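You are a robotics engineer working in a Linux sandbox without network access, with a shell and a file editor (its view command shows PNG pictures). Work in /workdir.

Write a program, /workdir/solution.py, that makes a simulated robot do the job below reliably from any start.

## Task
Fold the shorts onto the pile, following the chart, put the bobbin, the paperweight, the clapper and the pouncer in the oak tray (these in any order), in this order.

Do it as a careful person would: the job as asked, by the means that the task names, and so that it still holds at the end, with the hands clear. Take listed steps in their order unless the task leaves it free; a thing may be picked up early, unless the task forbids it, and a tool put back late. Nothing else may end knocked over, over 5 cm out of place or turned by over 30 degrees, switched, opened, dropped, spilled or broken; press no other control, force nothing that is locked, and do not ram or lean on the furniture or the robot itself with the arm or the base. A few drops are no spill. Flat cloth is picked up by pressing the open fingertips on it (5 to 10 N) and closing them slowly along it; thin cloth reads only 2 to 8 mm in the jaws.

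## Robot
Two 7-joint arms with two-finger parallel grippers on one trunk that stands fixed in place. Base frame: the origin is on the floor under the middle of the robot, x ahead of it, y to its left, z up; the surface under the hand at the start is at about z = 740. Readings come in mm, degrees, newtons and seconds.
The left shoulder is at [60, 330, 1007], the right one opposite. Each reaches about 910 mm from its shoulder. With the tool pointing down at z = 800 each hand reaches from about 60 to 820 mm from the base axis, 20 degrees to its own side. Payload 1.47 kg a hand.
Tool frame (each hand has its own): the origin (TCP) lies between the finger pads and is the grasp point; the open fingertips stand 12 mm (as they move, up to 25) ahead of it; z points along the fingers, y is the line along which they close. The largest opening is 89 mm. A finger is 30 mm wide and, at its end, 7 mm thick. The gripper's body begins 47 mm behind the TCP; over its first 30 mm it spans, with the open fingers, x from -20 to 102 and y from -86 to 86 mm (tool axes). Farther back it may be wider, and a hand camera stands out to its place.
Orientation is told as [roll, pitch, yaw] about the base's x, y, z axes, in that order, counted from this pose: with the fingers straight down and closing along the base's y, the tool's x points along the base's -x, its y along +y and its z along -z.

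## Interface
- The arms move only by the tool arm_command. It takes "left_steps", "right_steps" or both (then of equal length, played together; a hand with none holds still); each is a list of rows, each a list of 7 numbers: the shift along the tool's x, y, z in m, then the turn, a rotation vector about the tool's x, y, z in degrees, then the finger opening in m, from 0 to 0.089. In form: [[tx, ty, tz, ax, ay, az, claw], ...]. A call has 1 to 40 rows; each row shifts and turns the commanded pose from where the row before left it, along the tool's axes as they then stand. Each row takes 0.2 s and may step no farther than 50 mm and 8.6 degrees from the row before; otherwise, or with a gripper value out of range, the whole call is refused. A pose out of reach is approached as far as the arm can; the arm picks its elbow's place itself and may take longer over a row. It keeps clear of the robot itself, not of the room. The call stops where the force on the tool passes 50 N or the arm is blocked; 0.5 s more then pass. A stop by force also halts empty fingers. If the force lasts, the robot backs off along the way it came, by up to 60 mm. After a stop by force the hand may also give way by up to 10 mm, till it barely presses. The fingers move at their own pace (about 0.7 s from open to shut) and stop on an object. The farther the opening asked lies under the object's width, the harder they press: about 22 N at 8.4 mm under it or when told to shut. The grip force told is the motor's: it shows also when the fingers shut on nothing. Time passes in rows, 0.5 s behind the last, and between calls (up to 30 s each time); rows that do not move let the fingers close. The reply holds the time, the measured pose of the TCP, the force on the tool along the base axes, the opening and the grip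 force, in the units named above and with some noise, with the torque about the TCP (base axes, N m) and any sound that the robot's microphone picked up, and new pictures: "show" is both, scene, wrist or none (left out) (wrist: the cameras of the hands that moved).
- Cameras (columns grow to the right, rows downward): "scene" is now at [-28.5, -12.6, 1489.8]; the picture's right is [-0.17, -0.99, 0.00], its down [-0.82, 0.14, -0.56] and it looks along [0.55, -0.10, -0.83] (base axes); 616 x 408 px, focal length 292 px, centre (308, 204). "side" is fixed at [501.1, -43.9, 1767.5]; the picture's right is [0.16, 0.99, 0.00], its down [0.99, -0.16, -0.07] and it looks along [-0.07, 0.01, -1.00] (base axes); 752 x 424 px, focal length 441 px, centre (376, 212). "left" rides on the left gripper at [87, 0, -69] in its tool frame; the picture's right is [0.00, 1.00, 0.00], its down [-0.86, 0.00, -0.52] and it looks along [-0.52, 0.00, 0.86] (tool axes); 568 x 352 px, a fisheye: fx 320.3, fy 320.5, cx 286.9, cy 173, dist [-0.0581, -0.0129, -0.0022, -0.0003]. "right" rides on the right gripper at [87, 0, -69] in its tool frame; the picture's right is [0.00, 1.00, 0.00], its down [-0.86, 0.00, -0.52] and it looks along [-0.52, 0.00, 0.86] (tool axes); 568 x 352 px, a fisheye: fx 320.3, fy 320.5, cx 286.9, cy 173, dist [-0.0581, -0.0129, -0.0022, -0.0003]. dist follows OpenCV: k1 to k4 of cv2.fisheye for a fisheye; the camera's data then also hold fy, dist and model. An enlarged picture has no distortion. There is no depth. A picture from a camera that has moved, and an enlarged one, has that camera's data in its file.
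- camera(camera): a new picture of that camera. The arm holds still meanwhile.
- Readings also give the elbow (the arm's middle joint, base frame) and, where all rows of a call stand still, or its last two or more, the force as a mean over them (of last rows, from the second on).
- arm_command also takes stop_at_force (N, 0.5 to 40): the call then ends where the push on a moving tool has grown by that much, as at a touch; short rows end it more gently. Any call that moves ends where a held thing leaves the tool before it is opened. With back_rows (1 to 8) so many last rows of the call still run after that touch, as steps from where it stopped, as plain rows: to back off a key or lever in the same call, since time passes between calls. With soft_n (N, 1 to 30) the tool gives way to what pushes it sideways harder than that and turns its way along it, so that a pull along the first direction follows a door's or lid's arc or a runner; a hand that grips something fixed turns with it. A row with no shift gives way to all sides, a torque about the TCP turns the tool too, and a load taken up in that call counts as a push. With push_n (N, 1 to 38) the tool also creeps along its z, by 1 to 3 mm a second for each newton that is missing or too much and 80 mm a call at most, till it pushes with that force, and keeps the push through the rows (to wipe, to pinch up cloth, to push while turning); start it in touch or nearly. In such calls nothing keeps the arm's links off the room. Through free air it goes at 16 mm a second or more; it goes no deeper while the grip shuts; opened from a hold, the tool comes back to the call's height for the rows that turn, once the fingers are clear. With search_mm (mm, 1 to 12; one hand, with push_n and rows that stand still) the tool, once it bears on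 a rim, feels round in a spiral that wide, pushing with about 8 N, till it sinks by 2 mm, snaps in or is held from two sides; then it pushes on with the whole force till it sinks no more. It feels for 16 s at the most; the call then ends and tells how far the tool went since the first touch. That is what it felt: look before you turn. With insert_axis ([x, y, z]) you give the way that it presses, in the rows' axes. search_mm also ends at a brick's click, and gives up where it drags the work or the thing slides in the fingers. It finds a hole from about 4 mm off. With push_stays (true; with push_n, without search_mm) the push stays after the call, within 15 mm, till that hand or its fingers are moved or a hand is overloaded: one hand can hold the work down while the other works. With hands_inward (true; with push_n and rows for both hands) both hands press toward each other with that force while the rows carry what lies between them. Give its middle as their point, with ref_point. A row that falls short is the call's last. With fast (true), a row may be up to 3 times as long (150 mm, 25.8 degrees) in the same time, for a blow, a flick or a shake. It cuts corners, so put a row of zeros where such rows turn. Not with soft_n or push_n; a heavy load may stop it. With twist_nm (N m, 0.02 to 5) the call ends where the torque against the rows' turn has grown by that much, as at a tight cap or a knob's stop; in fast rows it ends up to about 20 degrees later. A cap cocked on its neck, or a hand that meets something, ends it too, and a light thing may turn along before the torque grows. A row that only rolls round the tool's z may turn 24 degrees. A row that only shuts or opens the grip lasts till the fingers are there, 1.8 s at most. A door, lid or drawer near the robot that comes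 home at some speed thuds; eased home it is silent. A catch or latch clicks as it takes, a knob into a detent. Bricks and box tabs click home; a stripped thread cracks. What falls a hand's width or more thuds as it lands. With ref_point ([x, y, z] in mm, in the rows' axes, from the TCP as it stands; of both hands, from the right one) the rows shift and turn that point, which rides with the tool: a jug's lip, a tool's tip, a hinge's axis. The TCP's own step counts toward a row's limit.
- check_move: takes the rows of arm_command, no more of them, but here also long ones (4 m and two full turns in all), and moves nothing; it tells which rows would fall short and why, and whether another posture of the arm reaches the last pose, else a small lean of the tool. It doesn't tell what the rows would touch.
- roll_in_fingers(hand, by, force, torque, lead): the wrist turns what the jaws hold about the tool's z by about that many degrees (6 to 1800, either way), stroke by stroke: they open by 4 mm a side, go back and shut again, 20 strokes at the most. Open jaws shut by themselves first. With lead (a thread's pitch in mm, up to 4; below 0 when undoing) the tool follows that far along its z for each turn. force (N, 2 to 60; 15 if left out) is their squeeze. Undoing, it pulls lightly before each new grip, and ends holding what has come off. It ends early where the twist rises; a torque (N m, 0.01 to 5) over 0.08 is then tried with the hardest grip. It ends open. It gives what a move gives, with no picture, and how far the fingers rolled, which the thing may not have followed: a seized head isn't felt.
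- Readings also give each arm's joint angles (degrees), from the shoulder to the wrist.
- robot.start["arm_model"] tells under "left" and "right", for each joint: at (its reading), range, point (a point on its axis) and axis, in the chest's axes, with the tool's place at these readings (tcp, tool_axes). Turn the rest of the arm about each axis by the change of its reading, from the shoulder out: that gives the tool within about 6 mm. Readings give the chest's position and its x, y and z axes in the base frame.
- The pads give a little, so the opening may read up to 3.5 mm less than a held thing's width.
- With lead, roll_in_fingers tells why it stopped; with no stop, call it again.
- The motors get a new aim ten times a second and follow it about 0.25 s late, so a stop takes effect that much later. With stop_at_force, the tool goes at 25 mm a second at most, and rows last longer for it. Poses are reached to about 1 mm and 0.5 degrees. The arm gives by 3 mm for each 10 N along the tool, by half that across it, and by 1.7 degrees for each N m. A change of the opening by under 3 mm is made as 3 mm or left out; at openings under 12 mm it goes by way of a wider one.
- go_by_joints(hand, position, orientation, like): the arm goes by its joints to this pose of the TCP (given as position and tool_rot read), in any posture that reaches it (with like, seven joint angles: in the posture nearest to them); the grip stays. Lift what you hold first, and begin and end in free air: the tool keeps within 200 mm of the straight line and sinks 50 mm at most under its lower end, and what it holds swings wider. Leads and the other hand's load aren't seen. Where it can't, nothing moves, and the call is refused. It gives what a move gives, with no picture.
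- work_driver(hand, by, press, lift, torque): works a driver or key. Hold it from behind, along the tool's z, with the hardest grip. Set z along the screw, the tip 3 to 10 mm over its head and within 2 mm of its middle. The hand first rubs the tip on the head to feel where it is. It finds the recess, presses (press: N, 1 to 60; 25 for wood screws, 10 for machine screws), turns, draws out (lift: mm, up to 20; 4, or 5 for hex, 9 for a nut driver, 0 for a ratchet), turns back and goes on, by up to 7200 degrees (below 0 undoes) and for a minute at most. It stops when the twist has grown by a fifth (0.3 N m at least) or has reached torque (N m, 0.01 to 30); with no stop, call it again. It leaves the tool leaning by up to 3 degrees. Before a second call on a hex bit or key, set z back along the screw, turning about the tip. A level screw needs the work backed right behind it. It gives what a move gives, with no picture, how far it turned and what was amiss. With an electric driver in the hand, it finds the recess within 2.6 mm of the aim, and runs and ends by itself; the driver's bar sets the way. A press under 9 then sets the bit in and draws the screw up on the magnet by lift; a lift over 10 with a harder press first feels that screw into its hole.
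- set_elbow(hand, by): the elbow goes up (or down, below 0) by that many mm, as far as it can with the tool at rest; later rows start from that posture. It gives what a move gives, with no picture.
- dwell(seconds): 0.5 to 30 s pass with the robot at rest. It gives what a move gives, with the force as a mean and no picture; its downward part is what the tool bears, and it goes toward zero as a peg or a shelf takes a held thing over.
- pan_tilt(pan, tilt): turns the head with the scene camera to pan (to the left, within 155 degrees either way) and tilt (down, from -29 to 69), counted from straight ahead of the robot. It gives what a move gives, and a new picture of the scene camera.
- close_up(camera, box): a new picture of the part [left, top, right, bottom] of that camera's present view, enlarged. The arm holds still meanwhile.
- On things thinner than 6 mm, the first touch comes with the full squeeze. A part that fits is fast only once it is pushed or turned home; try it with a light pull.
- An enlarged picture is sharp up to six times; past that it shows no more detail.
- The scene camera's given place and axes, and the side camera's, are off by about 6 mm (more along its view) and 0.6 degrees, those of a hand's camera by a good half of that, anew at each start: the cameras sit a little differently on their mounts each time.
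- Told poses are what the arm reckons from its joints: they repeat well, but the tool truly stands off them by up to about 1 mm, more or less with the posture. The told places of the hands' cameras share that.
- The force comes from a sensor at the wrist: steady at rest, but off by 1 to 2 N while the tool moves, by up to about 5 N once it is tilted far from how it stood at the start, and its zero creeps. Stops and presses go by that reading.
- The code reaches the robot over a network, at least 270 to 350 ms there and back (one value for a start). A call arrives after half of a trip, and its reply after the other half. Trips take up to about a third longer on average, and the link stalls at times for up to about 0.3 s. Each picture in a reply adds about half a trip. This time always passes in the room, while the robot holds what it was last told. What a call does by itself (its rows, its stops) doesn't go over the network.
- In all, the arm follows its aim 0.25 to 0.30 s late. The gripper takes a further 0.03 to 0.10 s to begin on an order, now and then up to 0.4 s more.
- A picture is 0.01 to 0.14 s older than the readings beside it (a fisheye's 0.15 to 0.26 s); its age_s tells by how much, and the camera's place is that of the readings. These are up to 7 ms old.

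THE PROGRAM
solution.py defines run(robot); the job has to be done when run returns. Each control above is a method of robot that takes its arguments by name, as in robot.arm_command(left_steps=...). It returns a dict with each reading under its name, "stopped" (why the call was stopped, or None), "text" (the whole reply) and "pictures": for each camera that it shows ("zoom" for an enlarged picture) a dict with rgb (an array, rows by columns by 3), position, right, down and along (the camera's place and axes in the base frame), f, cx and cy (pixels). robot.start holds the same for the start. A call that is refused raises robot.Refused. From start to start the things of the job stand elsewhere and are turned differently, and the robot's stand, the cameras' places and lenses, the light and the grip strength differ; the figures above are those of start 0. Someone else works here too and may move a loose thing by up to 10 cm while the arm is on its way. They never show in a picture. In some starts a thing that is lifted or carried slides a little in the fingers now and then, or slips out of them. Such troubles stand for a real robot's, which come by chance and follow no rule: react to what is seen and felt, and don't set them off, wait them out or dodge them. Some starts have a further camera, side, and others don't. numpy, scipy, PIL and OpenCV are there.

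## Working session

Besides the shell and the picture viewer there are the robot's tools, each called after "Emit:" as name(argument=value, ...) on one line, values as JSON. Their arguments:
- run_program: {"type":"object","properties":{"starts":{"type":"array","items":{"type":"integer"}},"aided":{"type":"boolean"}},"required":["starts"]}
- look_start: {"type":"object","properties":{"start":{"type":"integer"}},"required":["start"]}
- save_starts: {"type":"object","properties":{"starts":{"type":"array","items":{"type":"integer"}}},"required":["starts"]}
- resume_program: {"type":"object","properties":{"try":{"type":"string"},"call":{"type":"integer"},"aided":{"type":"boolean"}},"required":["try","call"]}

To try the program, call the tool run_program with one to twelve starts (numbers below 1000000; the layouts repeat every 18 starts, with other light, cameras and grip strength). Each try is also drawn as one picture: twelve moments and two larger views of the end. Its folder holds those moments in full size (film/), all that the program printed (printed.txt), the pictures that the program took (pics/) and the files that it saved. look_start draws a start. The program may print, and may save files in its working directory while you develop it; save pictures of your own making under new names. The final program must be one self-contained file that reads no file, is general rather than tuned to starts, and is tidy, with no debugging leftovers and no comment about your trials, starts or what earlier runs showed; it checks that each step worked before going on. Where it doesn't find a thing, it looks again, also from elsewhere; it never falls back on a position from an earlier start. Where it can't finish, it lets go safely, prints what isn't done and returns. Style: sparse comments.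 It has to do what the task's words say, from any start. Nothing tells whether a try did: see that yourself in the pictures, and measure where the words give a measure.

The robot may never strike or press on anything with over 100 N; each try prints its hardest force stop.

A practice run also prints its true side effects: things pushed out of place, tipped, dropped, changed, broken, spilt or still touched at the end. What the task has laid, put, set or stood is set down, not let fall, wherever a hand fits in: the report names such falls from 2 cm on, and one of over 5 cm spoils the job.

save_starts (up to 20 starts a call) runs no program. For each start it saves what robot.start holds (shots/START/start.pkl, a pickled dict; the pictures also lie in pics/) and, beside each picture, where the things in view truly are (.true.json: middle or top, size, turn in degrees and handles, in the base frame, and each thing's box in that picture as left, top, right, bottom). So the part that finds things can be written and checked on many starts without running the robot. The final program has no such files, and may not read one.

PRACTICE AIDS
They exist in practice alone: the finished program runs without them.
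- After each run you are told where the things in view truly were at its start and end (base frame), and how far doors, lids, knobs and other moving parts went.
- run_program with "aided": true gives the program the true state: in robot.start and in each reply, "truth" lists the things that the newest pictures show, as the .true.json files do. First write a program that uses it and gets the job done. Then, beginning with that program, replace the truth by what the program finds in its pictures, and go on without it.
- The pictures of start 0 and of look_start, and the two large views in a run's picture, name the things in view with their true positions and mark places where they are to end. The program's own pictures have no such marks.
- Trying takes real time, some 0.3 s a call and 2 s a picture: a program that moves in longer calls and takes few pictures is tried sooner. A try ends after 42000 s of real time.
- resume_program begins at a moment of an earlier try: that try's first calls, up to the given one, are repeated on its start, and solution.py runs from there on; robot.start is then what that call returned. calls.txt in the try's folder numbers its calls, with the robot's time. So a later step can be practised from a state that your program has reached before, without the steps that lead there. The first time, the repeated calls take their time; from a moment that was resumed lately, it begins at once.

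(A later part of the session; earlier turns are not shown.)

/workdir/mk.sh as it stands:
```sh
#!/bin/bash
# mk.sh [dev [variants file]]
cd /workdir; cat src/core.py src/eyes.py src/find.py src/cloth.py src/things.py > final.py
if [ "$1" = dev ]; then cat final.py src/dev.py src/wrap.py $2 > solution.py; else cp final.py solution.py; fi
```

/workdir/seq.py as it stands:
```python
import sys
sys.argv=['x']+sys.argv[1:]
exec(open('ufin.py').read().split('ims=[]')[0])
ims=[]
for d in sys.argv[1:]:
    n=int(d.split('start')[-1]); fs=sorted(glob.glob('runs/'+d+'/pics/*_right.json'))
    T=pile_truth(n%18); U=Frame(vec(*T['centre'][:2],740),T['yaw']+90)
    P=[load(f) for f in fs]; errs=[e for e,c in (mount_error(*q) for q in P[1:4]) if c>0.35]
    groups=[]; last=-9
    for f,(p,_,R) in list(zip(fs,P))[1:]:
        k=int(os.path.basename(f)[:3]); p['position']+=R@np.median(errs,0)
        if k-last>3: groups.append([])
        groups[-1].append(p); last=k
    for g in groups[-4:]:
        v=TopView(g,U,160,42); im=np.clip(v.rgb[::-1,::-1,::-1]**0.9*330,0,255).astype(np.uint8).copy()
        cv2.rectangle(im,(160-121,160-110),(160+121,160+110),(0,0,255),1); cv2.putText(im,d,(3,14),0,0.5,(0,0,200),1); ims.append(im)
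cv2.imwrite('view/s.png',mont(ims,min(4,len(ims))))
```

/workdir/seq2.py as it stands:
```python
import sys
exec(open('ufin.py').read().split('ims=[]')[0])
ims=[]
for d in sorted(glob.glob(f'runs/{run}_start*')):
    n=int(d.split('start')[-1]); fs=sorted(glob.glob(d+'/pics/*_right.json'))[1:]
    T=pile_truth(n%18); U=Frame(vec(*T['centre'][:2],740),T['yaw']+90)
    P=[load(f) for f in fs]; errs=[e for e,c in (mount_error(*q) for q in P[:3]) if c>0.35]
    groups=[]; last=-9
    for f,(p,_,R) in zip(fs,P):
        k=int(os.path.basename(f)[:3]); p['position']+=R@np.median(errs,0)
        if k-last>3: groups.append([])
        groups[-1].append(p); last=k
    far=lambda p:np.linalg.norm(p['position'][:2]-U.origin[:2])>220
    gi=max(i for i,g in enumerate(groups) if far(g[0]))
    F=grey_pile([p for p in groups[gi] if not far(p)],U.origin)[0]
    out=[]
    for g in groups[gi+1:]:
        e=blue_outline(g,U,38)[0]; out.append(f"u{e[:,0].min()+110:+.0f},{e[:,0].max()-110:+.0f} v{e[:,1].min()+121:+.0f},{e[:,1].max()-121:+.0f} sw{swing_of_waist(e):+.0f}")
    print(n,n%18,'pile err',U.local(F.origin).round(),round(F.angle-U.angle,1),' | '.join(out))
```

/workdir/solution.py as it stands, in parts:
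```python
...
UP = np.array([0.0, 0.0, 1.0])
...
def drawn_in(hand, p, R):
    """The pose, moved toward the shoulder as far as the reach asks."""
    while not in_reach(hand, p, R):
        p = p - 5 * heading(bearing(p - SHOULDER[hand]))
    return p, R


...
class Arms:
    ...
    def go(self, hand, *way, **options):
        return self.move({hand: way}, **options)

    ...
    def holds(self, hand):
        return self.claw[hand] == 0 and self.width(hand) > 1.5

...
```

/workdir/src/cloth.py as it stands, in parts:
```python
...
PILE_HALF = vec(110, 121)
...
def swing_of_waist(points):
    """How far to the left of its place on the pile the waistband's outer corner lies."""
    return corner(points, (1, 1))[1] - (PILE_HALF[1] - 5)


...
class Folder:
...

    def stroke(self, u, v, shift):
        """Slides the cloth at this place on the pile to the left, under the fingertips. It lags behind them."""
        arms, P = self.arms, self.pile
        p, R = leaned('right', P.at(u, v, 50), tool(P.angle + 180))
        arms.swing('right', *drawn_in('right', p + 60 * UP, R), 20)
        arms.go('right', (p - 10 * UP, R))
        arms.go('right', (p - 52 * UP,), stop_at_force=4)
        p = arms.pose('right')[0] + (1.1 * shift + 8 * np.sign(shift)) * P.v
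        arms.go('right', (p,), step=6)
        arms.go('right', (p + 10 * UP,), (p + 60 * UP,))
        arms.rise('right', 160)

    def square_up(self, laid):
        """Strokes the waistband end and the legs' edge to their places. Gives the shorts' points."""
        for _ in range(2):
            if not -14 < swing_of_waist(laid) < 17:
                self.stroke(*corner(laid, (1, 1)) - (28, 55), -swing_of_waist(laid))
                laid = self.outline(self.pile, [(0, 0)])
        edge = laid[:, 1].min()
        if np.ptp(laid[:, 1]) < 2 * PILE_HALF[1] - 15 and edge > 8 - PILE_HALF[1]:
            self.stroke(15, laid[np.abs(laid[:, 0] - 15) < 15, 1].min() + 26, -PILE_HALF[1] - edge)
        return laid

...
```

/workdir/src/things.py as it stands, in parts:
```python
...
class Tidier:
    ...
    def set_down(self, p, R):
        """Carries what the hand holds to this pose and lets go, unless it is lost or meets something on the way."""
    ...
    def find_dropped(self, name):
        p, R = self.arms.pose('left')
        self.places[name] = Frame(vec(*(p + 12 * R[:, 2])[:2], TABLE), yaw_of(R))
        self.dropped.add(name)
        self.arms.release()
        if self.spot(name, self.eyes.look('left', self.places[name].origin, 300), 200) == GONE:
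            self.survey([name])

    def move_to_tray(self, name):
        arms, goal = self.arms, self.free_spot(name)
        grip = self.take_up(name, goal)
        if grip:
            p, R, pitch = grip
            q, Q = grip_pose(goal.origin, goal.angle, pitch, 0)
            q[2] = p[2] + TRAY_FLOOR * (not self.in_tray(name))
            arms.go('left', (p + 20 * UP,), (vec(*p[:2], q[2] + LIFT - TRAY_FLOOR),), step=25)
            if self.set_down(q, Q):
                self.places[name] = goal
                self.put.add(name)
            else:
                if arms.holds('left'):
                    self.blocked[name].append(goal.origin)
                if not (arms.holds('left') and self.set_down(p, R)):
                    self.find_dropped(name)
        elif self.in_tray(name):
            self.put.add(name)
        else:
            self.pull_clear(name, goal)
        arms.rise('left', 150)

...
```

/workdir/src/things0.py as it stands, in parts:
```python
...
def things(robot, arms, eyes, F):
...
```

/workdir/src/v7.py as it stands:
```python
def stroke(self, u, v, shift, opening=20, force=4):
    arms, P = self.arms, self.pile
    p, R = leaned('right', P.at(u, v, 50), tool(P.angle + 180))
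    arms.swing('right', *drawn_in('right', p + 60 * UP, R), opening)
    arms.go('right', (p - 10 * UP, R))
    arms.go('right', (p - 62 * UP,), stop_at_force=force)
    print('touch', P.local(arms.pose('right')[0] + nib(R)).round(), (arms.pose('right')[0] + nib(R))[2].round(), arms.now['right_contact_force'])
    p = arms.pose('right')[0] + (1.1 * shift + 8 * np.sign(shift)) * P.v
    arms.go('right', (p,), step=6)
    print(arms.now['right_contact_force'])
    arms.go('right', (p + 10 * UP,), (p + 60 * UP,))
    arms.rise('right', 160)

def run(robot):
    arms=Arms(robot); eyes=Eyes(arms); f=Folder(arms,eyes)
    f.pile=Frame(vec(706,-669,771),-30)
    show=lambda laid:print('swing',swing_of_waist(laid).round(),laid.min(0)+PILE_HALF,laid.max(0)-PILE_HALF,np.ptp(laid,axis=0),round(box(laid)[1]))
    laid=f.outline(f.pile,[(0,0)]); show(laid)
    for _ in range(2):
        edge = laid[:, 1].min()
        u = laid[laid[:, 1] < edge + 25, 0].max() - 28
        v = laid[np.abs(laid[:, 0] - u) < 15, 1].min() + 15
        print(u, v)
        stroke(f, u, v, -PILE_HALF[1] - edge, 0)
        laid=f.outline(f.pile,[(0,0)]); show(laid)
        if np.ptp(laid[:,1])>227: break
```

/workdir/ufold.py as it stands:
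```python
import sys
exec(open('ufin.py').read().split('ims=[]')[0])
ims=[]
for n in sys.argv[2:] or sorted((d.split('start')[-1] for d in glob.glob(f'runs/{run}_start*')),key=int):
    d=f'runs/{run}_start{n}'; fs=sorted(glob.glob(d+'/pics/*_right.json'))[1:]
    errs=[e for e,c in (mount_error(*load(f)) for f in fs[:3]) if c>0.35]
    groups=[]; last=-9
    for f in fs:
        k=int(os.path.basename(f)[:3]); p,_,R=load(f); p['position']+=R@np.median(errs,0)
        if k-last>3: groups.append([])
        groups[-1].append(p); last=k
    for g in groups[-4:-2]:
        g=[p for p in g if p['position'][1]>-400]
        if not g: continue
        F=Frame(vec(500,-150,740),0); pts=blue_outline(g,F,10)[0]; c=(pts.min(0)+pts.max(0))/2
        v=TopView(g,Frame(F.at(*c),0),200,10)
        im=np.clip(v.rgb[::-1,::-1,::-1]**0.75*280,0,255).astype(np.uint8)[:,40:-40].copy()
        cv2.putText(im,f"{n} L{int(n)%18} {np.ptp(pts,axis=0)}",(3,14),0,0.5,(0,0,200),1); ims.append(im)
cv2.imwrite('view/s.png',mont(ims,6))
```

View /workdir/view/s.png

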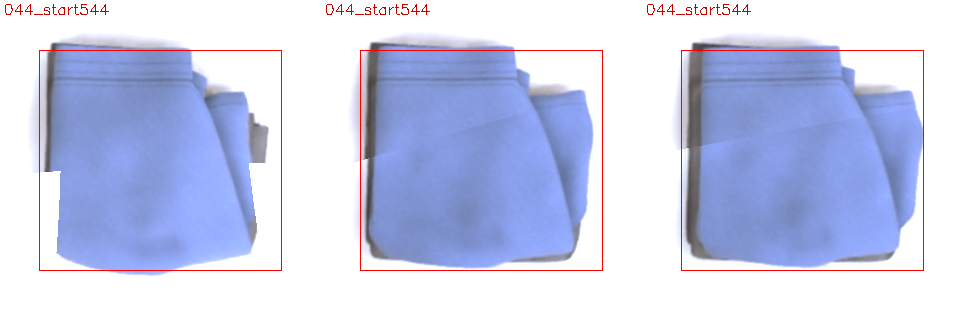

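```bash
cd /workdir; python3 - <<'E'
s=open('src/cloth.py').read()
s=s.replace("def stroke(self, u, v, shift):","def stroke(self, u, v, shift, opening):")
s=s.replace("""*drawn_in('right', p + 60 * UP, R), 20)
        arms.go('right', (p - 10 * UP, R))
        arms.go('right', (p - 52 * UP,), stop_at_force=4)""","""*drawn_in('right', p + 60 * UP, R), opening)
        arms.go('right', (p - 10 * UP, R))
        arms.go('right', (p - 60 * UP,), stop_at_force=4)""")
s=s.replace("- (28, 55), -swing_of_waist(laid))","- (28, 55), -swing_of_waist(laid), 20)")
s=s.replace("""            self.stroke(15, laid[np.abs(laid[:, 0] - 15) < 15, 1].min() + 26, -PILE_HALF[1] - edge)
""","""            u = laid[laid[:, 1] < edge + 25, 0].max() - 28
            self.stroke(u, laid[np.abs(laid[:, 0] - u) < 15, 1].min() + 15, -PILE_HALF[1] - edge, 0)
""")
open('src/cloth.py','w').write(s)
s=open('src/things.py').read()
s=s.replace("""            else:
                if arms.holds('left'):
                    self.blocked[name].append(goal.origin)
                if not (arms.holds('left') and self.set_down(p, R)):
                    self.find_dropped(name)
""","""            elif arms.holds('left') and self.set_down(p, R):
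                self.blocked[name].append(goal.origin)
            else:
                self.find_dropped(name)
""")
open('src/things.py','w').write(s)
E
cat tf.py | head -40; ./mk.sh dev src/empty.py; timeout 500 python3 tf.py 2>&1 | tail -30 | cut -c1-200; ./mk.sh; diff final_035.py solution.py; awk 'length>120' solution.py
```

```text
import sys,json,io,contextlib
sys.path.insert(0,'src')
from fake import Fake
exec(open('solution.py').read())
PILES=[(497,-600,-10),(470,-638,15),(594,-663,3),(412,-650,-10),(700,-655,-31),(535,-540,3),(495,-490,9),(615,-646,-3),(588,-604,0),(630,-648,26),(414,-648,1),(552,-644,-4),(580,-538,-15),(455,-545,1),(616,-630,4),(455,-715,-14),(552,-620,0),(712,-628,1)]
cv2.imwrite=lambda *a:None; pickle.dump=lambda *a:None
def poly(P):
    m=np.zeros((900,900),np.uint8); cv2.fillPoly(m,[np.int32(P)[:,::-1]+450],1); return np.argwhere(m)-450.
half=[(0,28),(0,240),(125,227),(145,212),(250,195),(329,147),(364,147),(364,0),(140,0)]
def after(cls,name,fn,before=None):
    f=getattr(cls,name)
    def g(self,*a):
        if before: before(self,*a)
        r=f(self,*a); fn(self,*a); return r
    setattr(cls,name,g)
after(Folder,'slide_leg',lambda s,h,d:state.update(slide=state['slide']+d[1],fw=d[0]))
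after(Folder,'leg_on_leg',lambda *a:state.update(s='f1'))
after(Folder,'hems_up',lambda *a:state.update(s='f2'))
after(Folder,'onto_pile',lambda *a:state.update(s='laid'))
after(Tidier,'take_up',lambda s,name,goal:T[name].update(centre=list(goal.origin),yaw=goal.angle+90*(name=='pouncer')),lambda s,name,goal:setattr(f,'minw',GRIPS[name][0]))
for n in [int(a) for a in sys.argv[1:]] or range(18):
    T=json.load(open(f'shots/{n}/all.json')); c=np.array(T['blue shorts']['own_corners']); S=Frame(vec(c[0,0],(c[0,1]+c[1,1])/2,740),0)
    T.setdefault('oak tray',{'name':'oak tray','centre':[765,100,752],'size':[190,150,25],'yaw':-100})
    for k,d in(('clapper',(400,330)),('bobbin',(330,200)),('pouncer',(450,200)),('paperweight',(520,300))): T.setdefault(k,{'name':k,'centre':[*d,750],'yaw':0})
    state={'s':'flat','slide':0}; PF=Frame(vec(*PILES[n][:2],771),PILES[n][2])
    def blue_outline(pics,frame,level=0):
        if state['s']=='laid': return frame.local(PF.at(*poly([(-110,-110),(-110,115),(110,115),(110,-30)]).T[...,None])),[]
        h=np.array(half,float); r=h[::-1]*[1,-1]
        if state['slide']: r[-2]+=(-12+state['fw'],state['slide']); r[-4:-2]+=(-10,state['slide']*.5); r[1]-=(18,0)
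        P={'flat':np.r_[h,r],'f1':h,'f2':[(170,10),(170,220),(270,240),(364,147),(364,10)]}[state['s']]
        return frame.local(S.at(*poly(P).T[...,None])),[]
    def grey_pile(p,near): return PF,True
    def _locate(p,kind,near,half,o):
        name=next(k for k,v in KINDS.items() if v is kind); return 0.9,Frame(vec(*T[name]['centre'][:2],740),T[name]['yaw']+90*(name=='pouncer'))
    Eyes.take=lambda s,c:s.arms.robot.camera(camera=c)
    f=Fake(n,[t for t in T.values() if 'centre' in t and t['name']!='blue shorts']); buf=io.StringIO()
    try:
        with contextlib.redirect_stdout(buf): run(f)
    except SystemExit: pass
    print(n,S.origin[:2],'t',round(f.t),'calls',f.calls,'gap',round(f.mingap),f.gapcall,'y',round(f.maxy),f.ycall,'J7',round(f.maxj7),f.warn,buf.getvalue()[-200:],flush=True)
0 [ 303. -200.] t 344 calls 162 gap 149 39 y 372 28 J7 157 [] 
1 [ 253. -250.] t 345 calls 162 gap 149 39 y 373 29 J7 161 [] 
2 [ 403. -250.] t 344 calls 162 gap 149 39 y 353 85 J7 155 [] 
3 [ 253. -250.] t 346 calls 162 gap 149 39 y 382 128 J7 161 [] 
4 [ 403. -250.] t 346 calls 163 gap 149 39 y 353 86 J7 152 [] 
5 [ 253. -200.] t 345 calls 162 gap 149 39 y 396 28 J7 159 [] 
6 [ 303. -100.] t 344 calls 162 gap 149 39 y 402 128 J7 157 [] 
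7 [ 403. -250.] t 345 calls 162 gap 149 39 y 354 85 J7 151 [] 
8 [ 353. -250.] t 345 calls 162 gap 149 39 y 353 85 J7 148 [] 
9 [ 403. -250.] t 344 calls 162 gap 149 39 y 356 94 J7 149 [] 
10 [ 253. -250.] t 344 calls 162 gap 149 39 y 380 145 J7 161 [] 
11 [ 353. -250.] t 345 calls 162 gap 149 39 y 359 94 J7 157 [] 
12 [ 303. -150.] t 345 calls 162 gap 149 39 y 384 28 J7 152 [] 
13 [ 253. -150.] t 347 calls 162 gap 149 39 y 411 28 J7 157 [] 
14 [ 353. -250.] t 344 calls 162 gap 149 39 y 354 85 J7 154 [] 
15 [ 303. -300.] t 346 calls 162 gap 149 39 y 363 94 J7 167 [] 
16 [ 303. -250.] t 345 calls 162 gap 149 39 y 364 145 J7 155 [] 
17 [ 403. -250.] t 345 calls 162 gap 149 39 y 354 85 J7 154 [] 
732c732
<     def stroke(self, u, v, shift):
---
>     def stroke(self, u, v, shift, opening):
736c736
<         arms.swing('right', *drawn_in('right', p + 60 * UP, R), 20)
---
>         arms.swing('right', *drawn_in('right', p + 60 * UP, R), opening)
738c738
<         arms.go('right', (p - 52 * UP,), stop_at_force=4)
---
>         arms.go('right', (p - 60 * UP,), stop_at_force=4)
748c748
<                 self.stroke(*corner(laid, (1, 1)) - (28, 55), -swing_of_waist(laid))
---
>                 self.stroke(*corner(laid, (1, 1)) - (28, 55), -swing_of_waist(laid), 20)
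752c752,753
<             self.stroke(15, laid[np.abs(laid[:, 0] - 15) < 15, 1].min() + 26, -PILE_HALF[1] - edge)
---
>             u = laid[laid[:, 1] < edge + 25, 0].max() - 28
>             self.stroke(u, laid[np.abs(laid[:, 0] - u) < 15, 1].min() + 15, -PILE_HALF[1] - edge, 0)
817c818
<          {'clapper': (0, -52), 'paperweight': (0, 6), 'pouncer': (41, 54), 'bobbin': (-39, 52)})
---
>          {'clapper': (0, -55), 'paperweight': (-38, 20), 'pouncer': (32, 0), 'bobbin': (18, 55)})
839a841
>         self.blocked = {name: [] for name in GRIPS}
920c922
<         tray, kind = self.places[TRAY], self.kinds[name]
---
>         tray, kind, blocked = self.places[TRAY], self.kinds[name], self.blocked[name]
924c926
<         inside, fingers = np.roll(TRAY_INSIDE, across), vec(15, GRIPS[name][0] / 2 + 12.5)
---
>         inside = np.roll(TRAY_INSIDE, across)
928,931c930,941
<         room = np.minimum(np.minimum(kind.gap(d), box_gap(d, fingers)).min(1),
<                           (inside - np.abs(spots) - np.maximum(kind.half, fingers)).min(1))
<         best = (np.minimum(room, 5) - np.linalg.norm(spots - SPOTS[across][name], axis=1) / 100).argmax()
<         return Frame(T.at(*spots[best]), T.angle + 180)
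---
>         cost = np.linalg.norm(spots - SPOTS[across][name], axis=1) / 100
>         for spot in blocked:
>             cost += 10 * (np.linalg.norm(spots - T.local(spot), axis=1) < 12)
> 
>         def best(sideways):
>             fingers = np.roll(vec(15, GRIPS[name][0] / 2 + 12.5), sideways)
>             room = np.minimum(np.minimum(kind.gap(d), box_gap(d, fingers)).min(1),
>                               (inside - np.abs(spots) - np.maximum(kind.half, fingers)).min(1))
>             merit = np.minimum(room, 5 + 3 * len(blocked)) - cost - 2.5 * sideways
>             return merit.max(), Frame(T.at(*spots[merit.argmax()]), T.angle + 180 - 90 * sideways)
>         may_turn = kind.round and in_reach('left', *grip_pose(T.at(40, 0), T.angle + 90, 0, HOVER))
>         return max(map(best, range(1 + may_turn)), key=lambda choice: choice[0])[1]
1021c1031,1033
<             elif not (arms.holds('left') and self.set_down(p, R)):
---
>             elif arms.holds('left') and self.set_down(p, R):
>                 self.blocked[name].append(goal.origin)
>             else:
```

```bash
cd /workdir; cmp final.py solution.py && cp final.py final_045.py
```

```text
(no output)
```

Emit:
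run_program(starts=[721,722,723,724,725,727,729,730,731,733,735,737])

```text
start 721: the program ran to its end; ended at 347 s after 189 calls; force stops 0; side effects: none; picture: runs/045_start721/film.png
truly, at the start (base frame, mm): blue shorts middle [434.0, -250.0, 743.0], its own corners (two of the hem, then the upper outer ends) [[253.0, -10.0, 748.0], [253.0, -490.0, 748.0], [617.0, -398.0, 748.0], [616.0, -105.0, 752.0]], the middle of its top edge [617.0, -250.0, 742.0], 100% lying open; bobbin middle [446.0, 242.0, 760.0], turned -55.0 degrees; hem tray top [539.0, 93.0, 744.0], turned -95.0 degrees; paperweight middle [258.0, 30.0, 758.0], turned -90.0 degrees; clapper middle [298.0, 309.0, 756.0], turned 156.0 degrees; pouncer middle [391.0, 156.0, 753.0], turned -107.0 degrees; oak tray middle [539.0, 93.0, 752.0], turned -95.0 degrees; folding chart middle [767.0, -268.0, 873.0], turned -78.0 degrees
truly, at the end (base frame, mm): blue shorts middle [466.0, -648.0, 781.0], its own corners (two of the hem, then the upper outer ends) [[549.0, -747.0, 766.0], [562.0, -748.0, 767.0], [568.0, -652.0, 772.0], [582.0, -651.0, 784.0]], the middle of its top edge [536.0, -516.0, 784.0], 31% lying open; bobbin middle [562.0, 145.0, 764.0], turned -48.0 degrees; hem tray top [539.0, 93.0, 744.0], turned -95.0 degrees; paperweight middle [503.0, 116.0, 762.0], turned -38.0 degrees; clapper middle [539.0, 37.0, 760.0], turned 173.0 degrees; pouncer middle [571.0, 86.0, 757.0], turned -94.0 degrees; oak tray middle [539.0, 93.0, 752.0], turned -95.0 degrees; folding chart middle [767.0, -268.0, 873.0], turned -78.0 degrees; folded grey shorts middle [471.0, -653.0, 763.0], turned -73.0 degrees; folded grey shorts middle [464.0, -645.0, 747.0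], turned -76.0 degrees

start 722: the program ran to its end; ended at 341 s after 168 calls; force stops 0; side effects: none; picture: runs/045_start722/film.png
truly, at the start (base frame, mm): blue shorts middle [584.0, -250.0, 743.0], its own corners (two of the hem, then the upper outer ends) [[403.0, -10.0, 748.0], [403.0, -490.0, 748.0], [767.0, -398.0, 748.0], [766.0, -105.0, 752.0]], the middle of its top edge [767.0, -250.0, 742.0], 100% lying open; bobbin middle [426.0, 171.0, 760.0], turned 2.0 degrees; hem tray top [678.0, 69.0, 744.0], turned -83.0 degrees; paperweight middle [584.0, 249.0, 758.0], turned 89.0 degrees; clapper middle [453.0, 265.0, 756.0], turned 145.0 degrees; pouncer middle [501.0, 56.0, 753.0], turned 24.0 degrees; oak tray middle [678.0, 69.0, 752.0], turned -83.0 degrees
truly, at the end (base frame, mm): blue shorts middle [582.0, -652.0, 781.0], its own corners (two of the hem, then the upper outer ends) [[646.0, -731.0, 772.0], [657.0, -766.0, 774.0], [693.0, -686.0, 772.0], [704.0, -679.0, 787.0]], the middle of its top edge [689.0, -543.0, 778.0], 31% lying open; bobbin middle [720.0, 136.0, 764.0], turned 33.0 degrees; hem tray top [679.0, 73.0, 744.0], turned -82.0 degrees; paperweight middle [639.0, 90.0, 762.0], turned 105.0 degrees; clapper middle [693.0, 21.0, 760.0], turned -174.0 degrees; pouncer middle [710.0, 74.0, 757.0], turned 92.0 degrees; oak tray middle [679.0, 73.0, 752.0], turned -82.0 degrees

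start 723: the program ran to its end; ended at 312 s after 166 calls; force stops 0; side effects: none; picture: runs/045_start723/film.png
truly, at the start (base frame, mm): blue shorts middle [434.0, -250.0, 743.0], its own corners (two of the hem, then the upper outer ends) [[253.0, -10.0, 748.0], [253.0, -490.0, 748.0], [617.0, -398.0, 748.0], [616.0, -105.0, 752.0]], the middle of its top edge [617.0, -250.0, 742.0], 100% lying open; bobbin middle [378.0, 143.0, 760.0], turned 88.0 degrees; hem tray top [540.0, 141.0, 744.0], turned -84.0 degrees; paperweight middle [282.0, 30.0, 758.0], turned 72.0 degrees; clapper middle [318.0, 250.0, 756.0], turned 100.0 degrees; pouncer middle [386.0, 30.0, 753.0], turned -114.0 degrees; oak tray middle [540.0, 141.0, 752.0], turned -84.0 degrees; folding chart middle [747.0, -139.0, 873.0], turned -89.0 degrees
truly, at the end (base frame, mm): blue shorts middle [397.0, -644.0, 782.0], its own corners (two of the hem, then the upper outer ends) [[427.0, -761.0, 772.0], [449.0, -776.0, 770.0], [487.0, -687.0, 772.0], [500.0, -693.0, 787.0]], the middle of its top edge [514.0, -552.0, 780.0], 31% lying open; bobbin middle [552.0, 198.0, 764.0], turned 81.0 degrees; hem tray top [540.0, 142.0, 744.0], turned -84.0 degrees; paperweight middle [501.0, 157.0, 762.0], turned 125.0 degrees; clapper middle [545.0, 86.0, 760.0], turned -176.0 degrees; pouncer middle [571.0, 143.0, 757.0], turned -82.0 degrees; oak tray middle [540.0, 142.0, 752.0], turned -84.0 degrees; folding chart middle [747.0, -139.0, 873.0], turned -89.0 degrees; folded grey shorts middle [415.0, -662.0, 763.0], turned -99.0 degrees; folded grey shorts middle [413.0, -652.0, 747.0], turned -101.0 degrees

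start 724: the program ran to its end; ended at 380 s after 188 calls; force stops 0; side effects: none; picture: runs/045_start724/film.png
truly, at the start (base frame, mm): blue shorts middle [584.0, -250.0, 743.0], its own corners (two of the hem, then the upper outer ends) [[403.0, -10.0, 748.0], [403.0, -490.0, 748.0], [767.0, -397.0, 748.0], [766.0, -105.0, 752.0]], the middle of its top edge [767.0, -250.0, 742.0], 100% lying open; bobbin middle [463.0, 47.0, 760.0], turned -86.0 degrees; hem tray top [742.0, 126.0, 744.0], turned -79.0 degrees; paperweight middle [511.0, 117.0, 758.0], turned 116.0 degrees; clapper middle [550.0, 228.0, 756.0], turned -106.0 degrees; pouncer middle [555.0, 22.0, 753.0], turned -65.0 degrees; oak tray middle [742.0, 126.0, 752.0], turned -79.0 degrees
truly, at the end (base frame, mm): blue shorts middle [706.0, -662.0, 784.0], its own corners (two of the hem, then the upper outer ends) [[775.0, -712.0, 773.0], [767.0, -751.0, 781.0], [764.0, -740.0, 777.0], [789.0, -742.0, 789.0]], the middle of its top edge [835.0, -624.0, 774.0], 25% lying open; bobbin middle [751.0, 187.0, 764.0], turned -40.0 degrees; hem tray top [742.0, 128.0, 744.0], turned -78.0 degrees; paperweight middle [701.0, 140.0, 762.0], turned 153.0 degrees; clapper middle [751.0, 75.0, 760.0], turned -171.0 degrees; pouncer middle [777.0, 132.0, 757.0], turned -75.0 degrees; oak tray middle [742.0, 128.0, 752.0], turned -78.0 degrees
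Not done neatly: the folded shorts are 33 mm off the edges or the size of the pile.

start 725: the program ran to its end; ended at 327 s after 163 calls; force stops 0; side effects: none; picture: runs/045_start725/film.png
truly, at the start (base frame, mm): blue shorts middle [434.0, -200.0, 743.0], its own corners (two of the hem, then the upper outer ends) [[253.0, 40.0, 748.0], [253.0, -440.0, 748.0], [617.0, -348.0, 748.0], [616.0, -55.0, 752.0]], the middle of its top edge [617.0, -200.0, 742.0], 100% lying open; bobbin middle [433.0, 58.0, 760.0], turned 95.0 degrees; hem tray top [587.0, 152.0, 744.0], turned -102.0 degrees; paperweight middle [354.0, 245.0, 758.0], turned -18.0 degrees; clapper middle [276.0, 143.0, 756.0], turned -56.0 degrees; pouncer middle [278.0, 247.0, 753.0], turned -2.0 degrees; oak tray middle [587.0, 152.0, 752.0], turned -102.0 degrees
truly, at the end (base frame, mm): blue shorts middle [512.0, -538.0, 782.0], its own corners (two of the hem, then the upper outer ends) [[565.0, -643.0, 773.0], [589.0, -655.0, 780.0], [610.0, -574.0, 772.0], [625.0, -568.0, 790.0]], the middle of its top edge [615.0, -433.0, 776.0], 30% lying open; bobbin middle [616.0, 207.0, 764.0], turned 119.0 degrees; hem tray top [588.0, 155.0, 744.0], turned -101.0 degrees; paperweight middle [557.0, 182.0, 762.0], turned -13.0 degrees; clapper middle [584.0, 103.0, 760.0], turned -13.0 degrees; pouncer middle [621.0, 145.0, 757.0], turned 83.0 degrees; oak tray middle [588.0, 155.0, 752.0], turned -101.0 degrees; folded grey shorts middle [534.0, -554.0, 763.0], turned -87.0 degrees; folded grey shorts middle [531.0, -555.0, 747.0], turned -89.0 degrees; folding chart middle [808.0, -287.0, 873.0], turned -89.0 degrees

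start 727: the program ran to its end; ended at 341 s after 172 calls; force stops 0; side effects: none; picture: runs/045_start727/film.png
truly, at the start (base frame, mm): blue shorts middle [584.0, -250.0, 743.0], its own corners (two of the hem, then the upper outer ends) [[403.0, -10.0, 748.0], [403.0, -490.0, 748.0], [767.0, -398.0, 748.0], [766.0, -105.0, 752.0]], the middle of its top edge [767.0, -250.0, 742.0], 100% lying open; bobbin middle [444.0, 203.0, 760.0], turned -3.0 degrees; hem tray top [727.0, 126.0, 744.0], turned -64.0 degrees; paperweight middle [532.0, 128.0, 758.0], turned -161.0 degrees; clapper middle [434.0, 72.0, 756.0], turned 127.0 degrees; pouncer middle [544.0, 266.0, 753.0], turned 119.0 degrees; oak tray middle [727.0, 126.0, 752.0], turned -64.0 degrees
truly, at the end (base frame, mm): blue shorts middle [609.0, -648.0, 781.0], its own corners (two of the hem, then the upper outer ends) [[660.0, -749.0, 772.0], [682.0, -771.0, 764.0], [707.0, -693.0, 774.0], [717.0, -687.0, 788.0]], the middle of its top edge [718.0, -551.0, 777.0], 31% lying open; bobbin middle [730.0, 191.0, 764.0], turned 41.0 degrees; hem tray top [727.0, 128.0, 744.0], turned -64.0 degrees; paperweight middle [685.0, 130.0, 762.0], turned -112.0 degrees; clapper middle [752.0, 80.0, 760.0], turned -156.0 degrees; pouncer middle [758.0, 140.0, 757.0], turned 116.0 degrees; oak tray middle [727.0, 128.0, 752.0], turned -64.0 degrees

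start 729: the program ran to its end; ended at 315 s after 165 calls; force stops 0; side effects: none; picture: runs/045_start729/film.png
truly, at the start (base frame, mm): blue shorts middle [584.0, -250.0, 743.0], its own corners (two of the hem, then the upper outer ends) [[403.0, -10.0, 748.0], [403.0, -490.0, 748.0], [767.0, -397.0, 748.0], [766.0, -105.0, 752.0]], the middle of its top edge [767.0, -250.0, 742.0], 100% lying open; bobbin middle [615.0, 217.0, 760.0], turned 84.0 degrees; hem tray top [758.0, 95.0, 744.0], turned -101.0 degrees; paperweight middle [543.0, 128.0, 758.0], turned -93.0 degrees; clapper middle [431.0, 162.0, 756.0], turned 104.0 degrees; pouncer middle [498.0, 23.0, 753.0], turned -18.0 degrees; oak tray middle [758.0, 95.0, 752.0], turned -101.0 degrees
truly, at the end (base frame, mm): blue shorts middle [607.0, -662.0, 781.0], its own corners (two of the hem, then the upper outer ends) [[704.0, -717.0, 776.0], [730.0, -730.0, 766.0], [711.0, -648.0, 772.0], [723.0, -617.0, 788.0]], the middle of its top edge [654.0, -531.0, 772.0], 31% lying open; bobbin middle [791.0, 149.0, 764.0], turned 85.0 degrees; hem tray top [759.0, 95.0, 744.0], turned -101.0 degrees; paperweight middle [727.0, 123.0, 762.0], turned -81.0 degrees; clapper middle [750.0, 43.0, 760.0], turned 169.0 degrees; pouncer middle [792.0, 91.0, 757.0], turned 80.0 degrees

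start 730: the program ran to its end; ended at 335 s after 167 calls; force stops 0; side effects: none; picture: runs/045_start730/film.png
truly, at the start (base frame, mm): blue shorts middle [434.0, -250.0, 743.0], its own corners (two of the hem, then the upper outer ends) [[253.0, -10.0, 748.0], [253.0, -490.0, 748.0], [617.0, -398.0, 748.0], [616.0, -105.0, 752.0]], the middle of its top edge [617.0, -250.0, 742.0], 100% lying open; bobbin middle [292.0, 184.0, 760.0], turned -69.0 degrees; hem tray top [528.0, 114.0, 744.0], turned -84.0 degrees; paperweight middle [375.0, 146.0, 758.0], turned 171.0 degrees; clapper middle [282.0, 78.0, 756.0], turned 121.0 degrees; pouncer middle [390.0, 65.0, 753.0], turned -93.0 degrees; folding chart middle [731.0, -186.0, 873.0], turned -89.0 degrees; oak tray middle [528.0, 114.0, 752.0], turned -84.0 degrees
truly, at the end (base frame, mm): blue shorts middle [376.0, -660.0, 782.0], its own corners (two of the hem, then the upper outer ends) [[445.0, -766.0, 772.0], [458.0, -773.0, 773.0], [473.0, -688.0, 772.0], [490.0, -690.0, 787.0]], the middle of its top edge [476.0, -554.0, 776.0], 30% lying open; bobbin middle [540.0, 172.0, 764.0], turned -30.0 degrees; hem tray top [528.0, 115.0, 744.0], turned -84.0 degrees; paperweight middle [488.0, 131.0, 762.0], turned -153.0 degrees; clapper middle [533.0, 60.0, 760.0], turned -175.0 degrees; pouncer middle [555.0, 115.0, 757.0], turned -83.0 degrees; oak tray middle [528.0, 115.0, 752.0], turned -84.0 degrees; folding chart middle [731.0, -186.0, 873.0], turned -89.0 degrees; folded grey shorts middle [400.0, -672.0, 763.0], turned -87.0 degrees; folded grey shorts middle [396.0, -674.0, 747.0], turned -90.0 degrees

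start 731: the program ran to its end; ended at 332 s after 171 calls; force stops 0; side effects: none; picture: runs/045_start731/film.png
truly, at the start (base frame, mm): blue shorts middle [534.0, -250.0, 743.0], its own corners (two of the hem, then the upper outer ends) [[353.0, -10.0, 748.0], [353.0, -490.0, 748.0], [717.0, -398.0, 748.0], [716.0, -105.0, 752.0]], the middle of its top edge [717.0, -250.0, 742.0], 100% lying open; bobbin middle [508.0, 250.0, 760.0], turned 10.0 degrees; hem tray top [650.0, 83.0, 744.0], turned -105.0 degrees; paperweight middle [501.0, 153.0, 758.0], turned 173.0 degrees; clapper middle [395.0, 170.0, 756.0], turned 23.0 degrees; pouncer middle [391.0, 15.0, 753.0], turned -95.0 degrees; oak tray middle [650.0, 83.0, 752.0], turned -105.0 degrees
truly, at the end (base frame, mm): blue shorts middle [544.0, -653.0, 780.0], its own corners (two of the hem, then the upper outer ends) [[568.0, -751.0, 772.0], [592.0, -786.0, 776.0], [643.0, -711.0, 768.0], [665.0, -685.0, 786.0]], the middle of its top edge [671.0, -571.0, 773.0], 32% lying open; bobbin middle [682.0, 133.0, 764.0], turned 0.0 degrees; hem tray top [651.0, 85.0, 744.0], turned -105.0 degrees; paperweight middle [619.0, 114.0, 762.0], turned 180.0 degrees; clapper middle [638.0, 33.0, 760.0], turned -17.0 degrees; pouncer middle [676.0, 75.0, 757.0], turned -104.0 degrees; oak tray middle [651.0, 85.0, 752.0], turned -105.0 degrees; folded grey shorts middle [544.0, -664.0, 763.0], turned -92.0 degrees; folded grey shorts middle [540.0, -661.0, 747.0], turned -95.0 degrees

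start 733: the program ran to its end; ended at 329 s after 163 calls; force stops 0; side effects: none; picture: runs/045_start733/film.png
truly, at the start (base frame, mm): blue shorts middle [434.0, -150.0, 743.0], its own corners (two of the hem, then the upper outer ends) [[253.0, 90.0, 748.0], [253.0, -390.0, 748.0], [617.0, -298.0, 748.0], [616.0, -5.0, 752.0]], the middle of its top edge [617.0, -150.0, 742.0], 100% lying open; bobbin middle [333.0, 327.0, 760.0], turned 126.0 degrees; hem tray top [509.0, 187.0, 744.0], turned -107.0 degrees; paperweight middle [256.0, 205.0, 758.0], turned 108.0 degrees; clapper middle [367.0, 164.0, 756.0], turned 81.0 degrees; pouncer middle [541.0, 386.0, 753.0], turned 0.0 degrees; oak tray middle [509.0, 187.0, 752.0], turned -107.0 degrees; folding chart middle [767.0, -269.0, 873.0], turned -91.0 degrees
truly, at the end (base frame, mm): blue shorts middle [445.0, -547.0, 781.0], its own corners (two of the hem, then the upper outer ends) [[482.0, -639.0, 772.0], [515.0, -675.0, 776.0], [550.0, -589.0, 772.0], [563.0, -576.0, 787.0]], the middle of its top edge [558.0, -448.0, 774.0], 32% lying open; bobbin middle [543.0, 237.0, 764.0], turned 109.0 degrees; hem tray top [510.0, 189.0, 744.0], turned -106.0 degrees; paperweight middle [482.0, 220.0, 762.0], turned 124.0 degrees; clapper middle [497.0, 138.0, 760.0], turned 161.0 degrees; pouncer middle [541.0, 177.0, 757.0], turned -104.0 degrees; oak tray middle [510.0, 189.0, 752.0], turned -106.0 degrees; folded grey shorts middle [456.0, -561.0, 763.0], turned -86.0 degrees; folded grey shorts middle [453.0, -561.0, 747.0], turned -88.0 degrees; folding chart middle [767.0, -269.0, 873.0], turned -91.0 degrees

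start 735: the program ran to its end; ended at 318 s after 170 calls; force stops 0; side effects: none; picture: runs/045_start735/film.png
truly, at the start (base frame, mm): blue shorts middle [484.0, -300.0, 743.0], its own corners (two of the hem, then the upper outer ends) [[303.0, -60.0, 748.0], [303.0, -540.0, 748.0], [667.0, -448.0, 748.0], [666.0, -155.0, 752.0]], the middle of its top edge [667.0, -300.0, 742.0], 100% lying open; bobbin middle [400.0, 245.0, 760.0], turned 10.0 degrees; hem tray top [581.0, 76.0, 744.0], turned -92.0 degrees; paperweight middle [421.0, 136.0, 758.0], turned 8.0 degrees; clapper middle [344.0, 58.0, 756.0], turned 87.0 degrees; pouncer middle [410.0, -30.0, 753.0], turned -77.0 degrees; oak tray middle [581.0, 76.0, 752.0], turned -92.0 degrees; folding chart middle [801.0, -224.0, 873.0], turned -85.0 degrees
truly, at the end (base frame, mm): blue shorts middle [447.0, -711.0, 782.0], its own corners (two of the hem, then the upper outer ends) [[484.0, -820.0, 772.0], [501.0, -844.0, 772.0], [538.0, -761.0, 772.0], [556.0, -761.0, 785.0]], the middle of its top edge [570.0, -625.0, 776.0], 31% lying open; bobbin middle [602.0, 134.0, 764.0], turned 21.0 degrees; hem tray top [581.0, 79.0, 744.0], turned -92.0 degrees; paperweight middle [545.0, 101.0, 762.0], turned 33.0 degrees; clapper middle [582.0, 24.0, 760.0], turned 175.0 degrees; pouncer middle [613.0, 74.0, 757.0], turned -90.0 degrees; oak tray middle [581.0, 79.0, 752.0], turned -92.0 degrees; folding chart middle [801.0, -224.0, 873.0], turned -85.0 degrees

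start 737: the program ran to its end; ended at 325 s after 170 calls; force stops 0; side effects: none; picture: runs/045_start737/film.png
truly, at the start (base frame, mm): blue shorts middle [584.0, -250.0, 743.0], its own corners (two of the hem, then the upper outer ends) [[403.0, -10.0, 748.0], [403.0, -490.0, 748.0], [767.0, -397.0, 748.0], [766.0, -105.0, 752.0]], the middle of its top edge [767.0, -250.0, 742.0], 100% lying open; bobbin middle [580.0, 242.0, 760.0], turned -87.0 degrees; hem tray top [799.0, 97.0, 744.0], turned -89.0 degrees; paperweight middle [536.0, 143.0, 758.0], turned -105.0 degrees; clapper middle [420.0, 171.0, 756.0], turned -97.0 degrees; pouncer middle [505.0, 46.0, 753.0], turned 131.0 degrees
truly, at the end (base frame, mm): blue shorts middle [688.0, -631.0, 782.0], its own corners (two of the hem, then the upper outer ends) [[757.0, -723.0, 772.0], [769.0, -743.0, 765.0], [781.0, -663.0, 772.0], [799.0, -659.0, 784.0]], the middle of its top edge [787.0, -527.0, 777.0], 30% lying open; bobbin middle [815.0, 152.0, 764.0], turned -77.0 degrees; hem tray top [799.0, 97.0, 744.0], turned -89.0 degrees; paperweight middle [761.0, 118.0, 762.0], turned -84.0 degrees; clapper middle [801.0, 44.0, 760.0], turned 0.0 degrees; pouncer middle [830.0, 96.0, 757.0], turned 92.0 degrees
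```

```bash
cd /workdir; python3 ufin.py 045; cp view/s.png view/a.png; python3 seq2.py 045; python3 seq.py 045_start724; cp view/s.png view/b.png; python3 ufold.py 045 724 722 727 737
```

```text
721 edges [ 2. -4.] [ -2. -11.] size [216. 235.] [-3. -7.] box [216. 234.] 1.0 [472.0, -652.0, 763.0] -73.0
722 edges [-7. 10.] [ 4. -4.] size [231. 228.] [ 12. -14.] box [230. 227.] 0.7 [594.0, -664.0, 763.0] -87.0
723 edges [-4.  7.] [-11.   6.] size [213. 241.] [-6. -1.] box [213. 241.] 0.0 [415.0, -662.0, 763.0] -99.0
724 edges [ 4. 20.] [  2. -14.] size [218. 208.] [ -1. -34.] box [214. 194.] 8.2 [706.0, -669.0, 763.0] -120.0
725 edges [-8. 13.] [-12.   0.] size [216. 229.] [ -3. -13.] box [216. 229.] 0.0 [535.0, -554.0, 763.0] -87.0
727 edges [6. 6.] [ 2. -5.] size [216. 231.] [ -3. -11.] box [215. 232.] 0.5 [615.0, -659.0, 763.0] -93.0
729 edges [-3. 14.] [6. 3.] size [229. 231.] [ 10. -11.] box [227. 230.] 2.4 [624.0, -669.0, 763.0] -62.0
730 edges [-11.  12.] [-17.  -4.] size [214. 226.] [ -5. -16.] box [213. 227.] 0.8 [400.0, -672.0, 763.0] -87.0
731 edges [ 7. -3.] [19. -2.] size [232. 243.] [13.  1.] box [229. 240.] -2.2 [545.0, -664.0, 763.0] -92.0
733 edges [-1.  2.] [7. 2.] size [228. 242.] [9. 0.] box [226. 238.] -3.5 [456.0, -561.0, 763.0] -86.0
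735 edges [-7.  7.] [-3. -1.] size [224. 234.] [ 5. -8.] box [223. 231.] 3.2 [457.0, -725.0, 763.0] -101.0
737 edges [-7.  9.] [-11.  -5.] size [216. 228.] [ -3. -14.] box [215. 227.] 1.6 [705.0, -643.0, 763.0] -88.0
721 1 pile err [-0. -0.] -0.9 u+3,-2 v-3,-11 sw-6 | u+2,-2 v-4,-11 sw-6
722 2 pile err [-1.  5.] -1.5 u-5,+4 v+20,-2 sw+3 | u-7,+4 v+10,-4 sw+1
723 3 pile err [4. 3.] 0.6 u-4,-12 v+7,+6 sw+11 | u-4,-11 v+7,+6 sw+11
724 4 pile err [1. 2.] -0.5 u-5,+0 v+27,-6 sw-1 | u+3,-1 v+20,-23 sw-18 | u+6,+3 v+23,-6 sw-2 | u+4,+2 v+20,-14 sw-9
725 5 pile err [-0.  4.] -1.5 u-7,-12 v+13,+1 sw+3 | u-8,-12 v+13,+0 sw+3
727 7 pile err [5. 3.] -0.5 u+7,+3 v+13,-2 sw+3 | u+6,+2 v+6,-5 sw-1
729 9 pile err [5. 4.] 0.1 u-1,+7 v+14,+4 sw+9 | u-3,+6 v+14,+3 sw+8
730 10 pile err [-1.  5.] -1.5 u-9,-16 v+12,-3 sw+1 | u-11,-17 v+12,-4 sw+1
731 11 pile err [2. 3.] -0.6 u+3,+15 v-2,-5 sw-17 | u+8,+18 v-3,-1 sw-5 | u+7,+19 v-3,-2 sw-6
733 13 pile err [3. 3.] -0.3 u-1,+8 v+2,+4 sw-2 | u-1,+7 v+2,+2 sw-2
735 15 pile err [1. 1.] -0.4 u-6,-3 v+6,-2 sw+3 | u-7,-3 v+7,-1 sw+3
737 17 pile err [ 3. -0.] -0.5 u-5,-12 v+18,-4 sw+0 | u-7,-11 v+9,-5 sw-0
```

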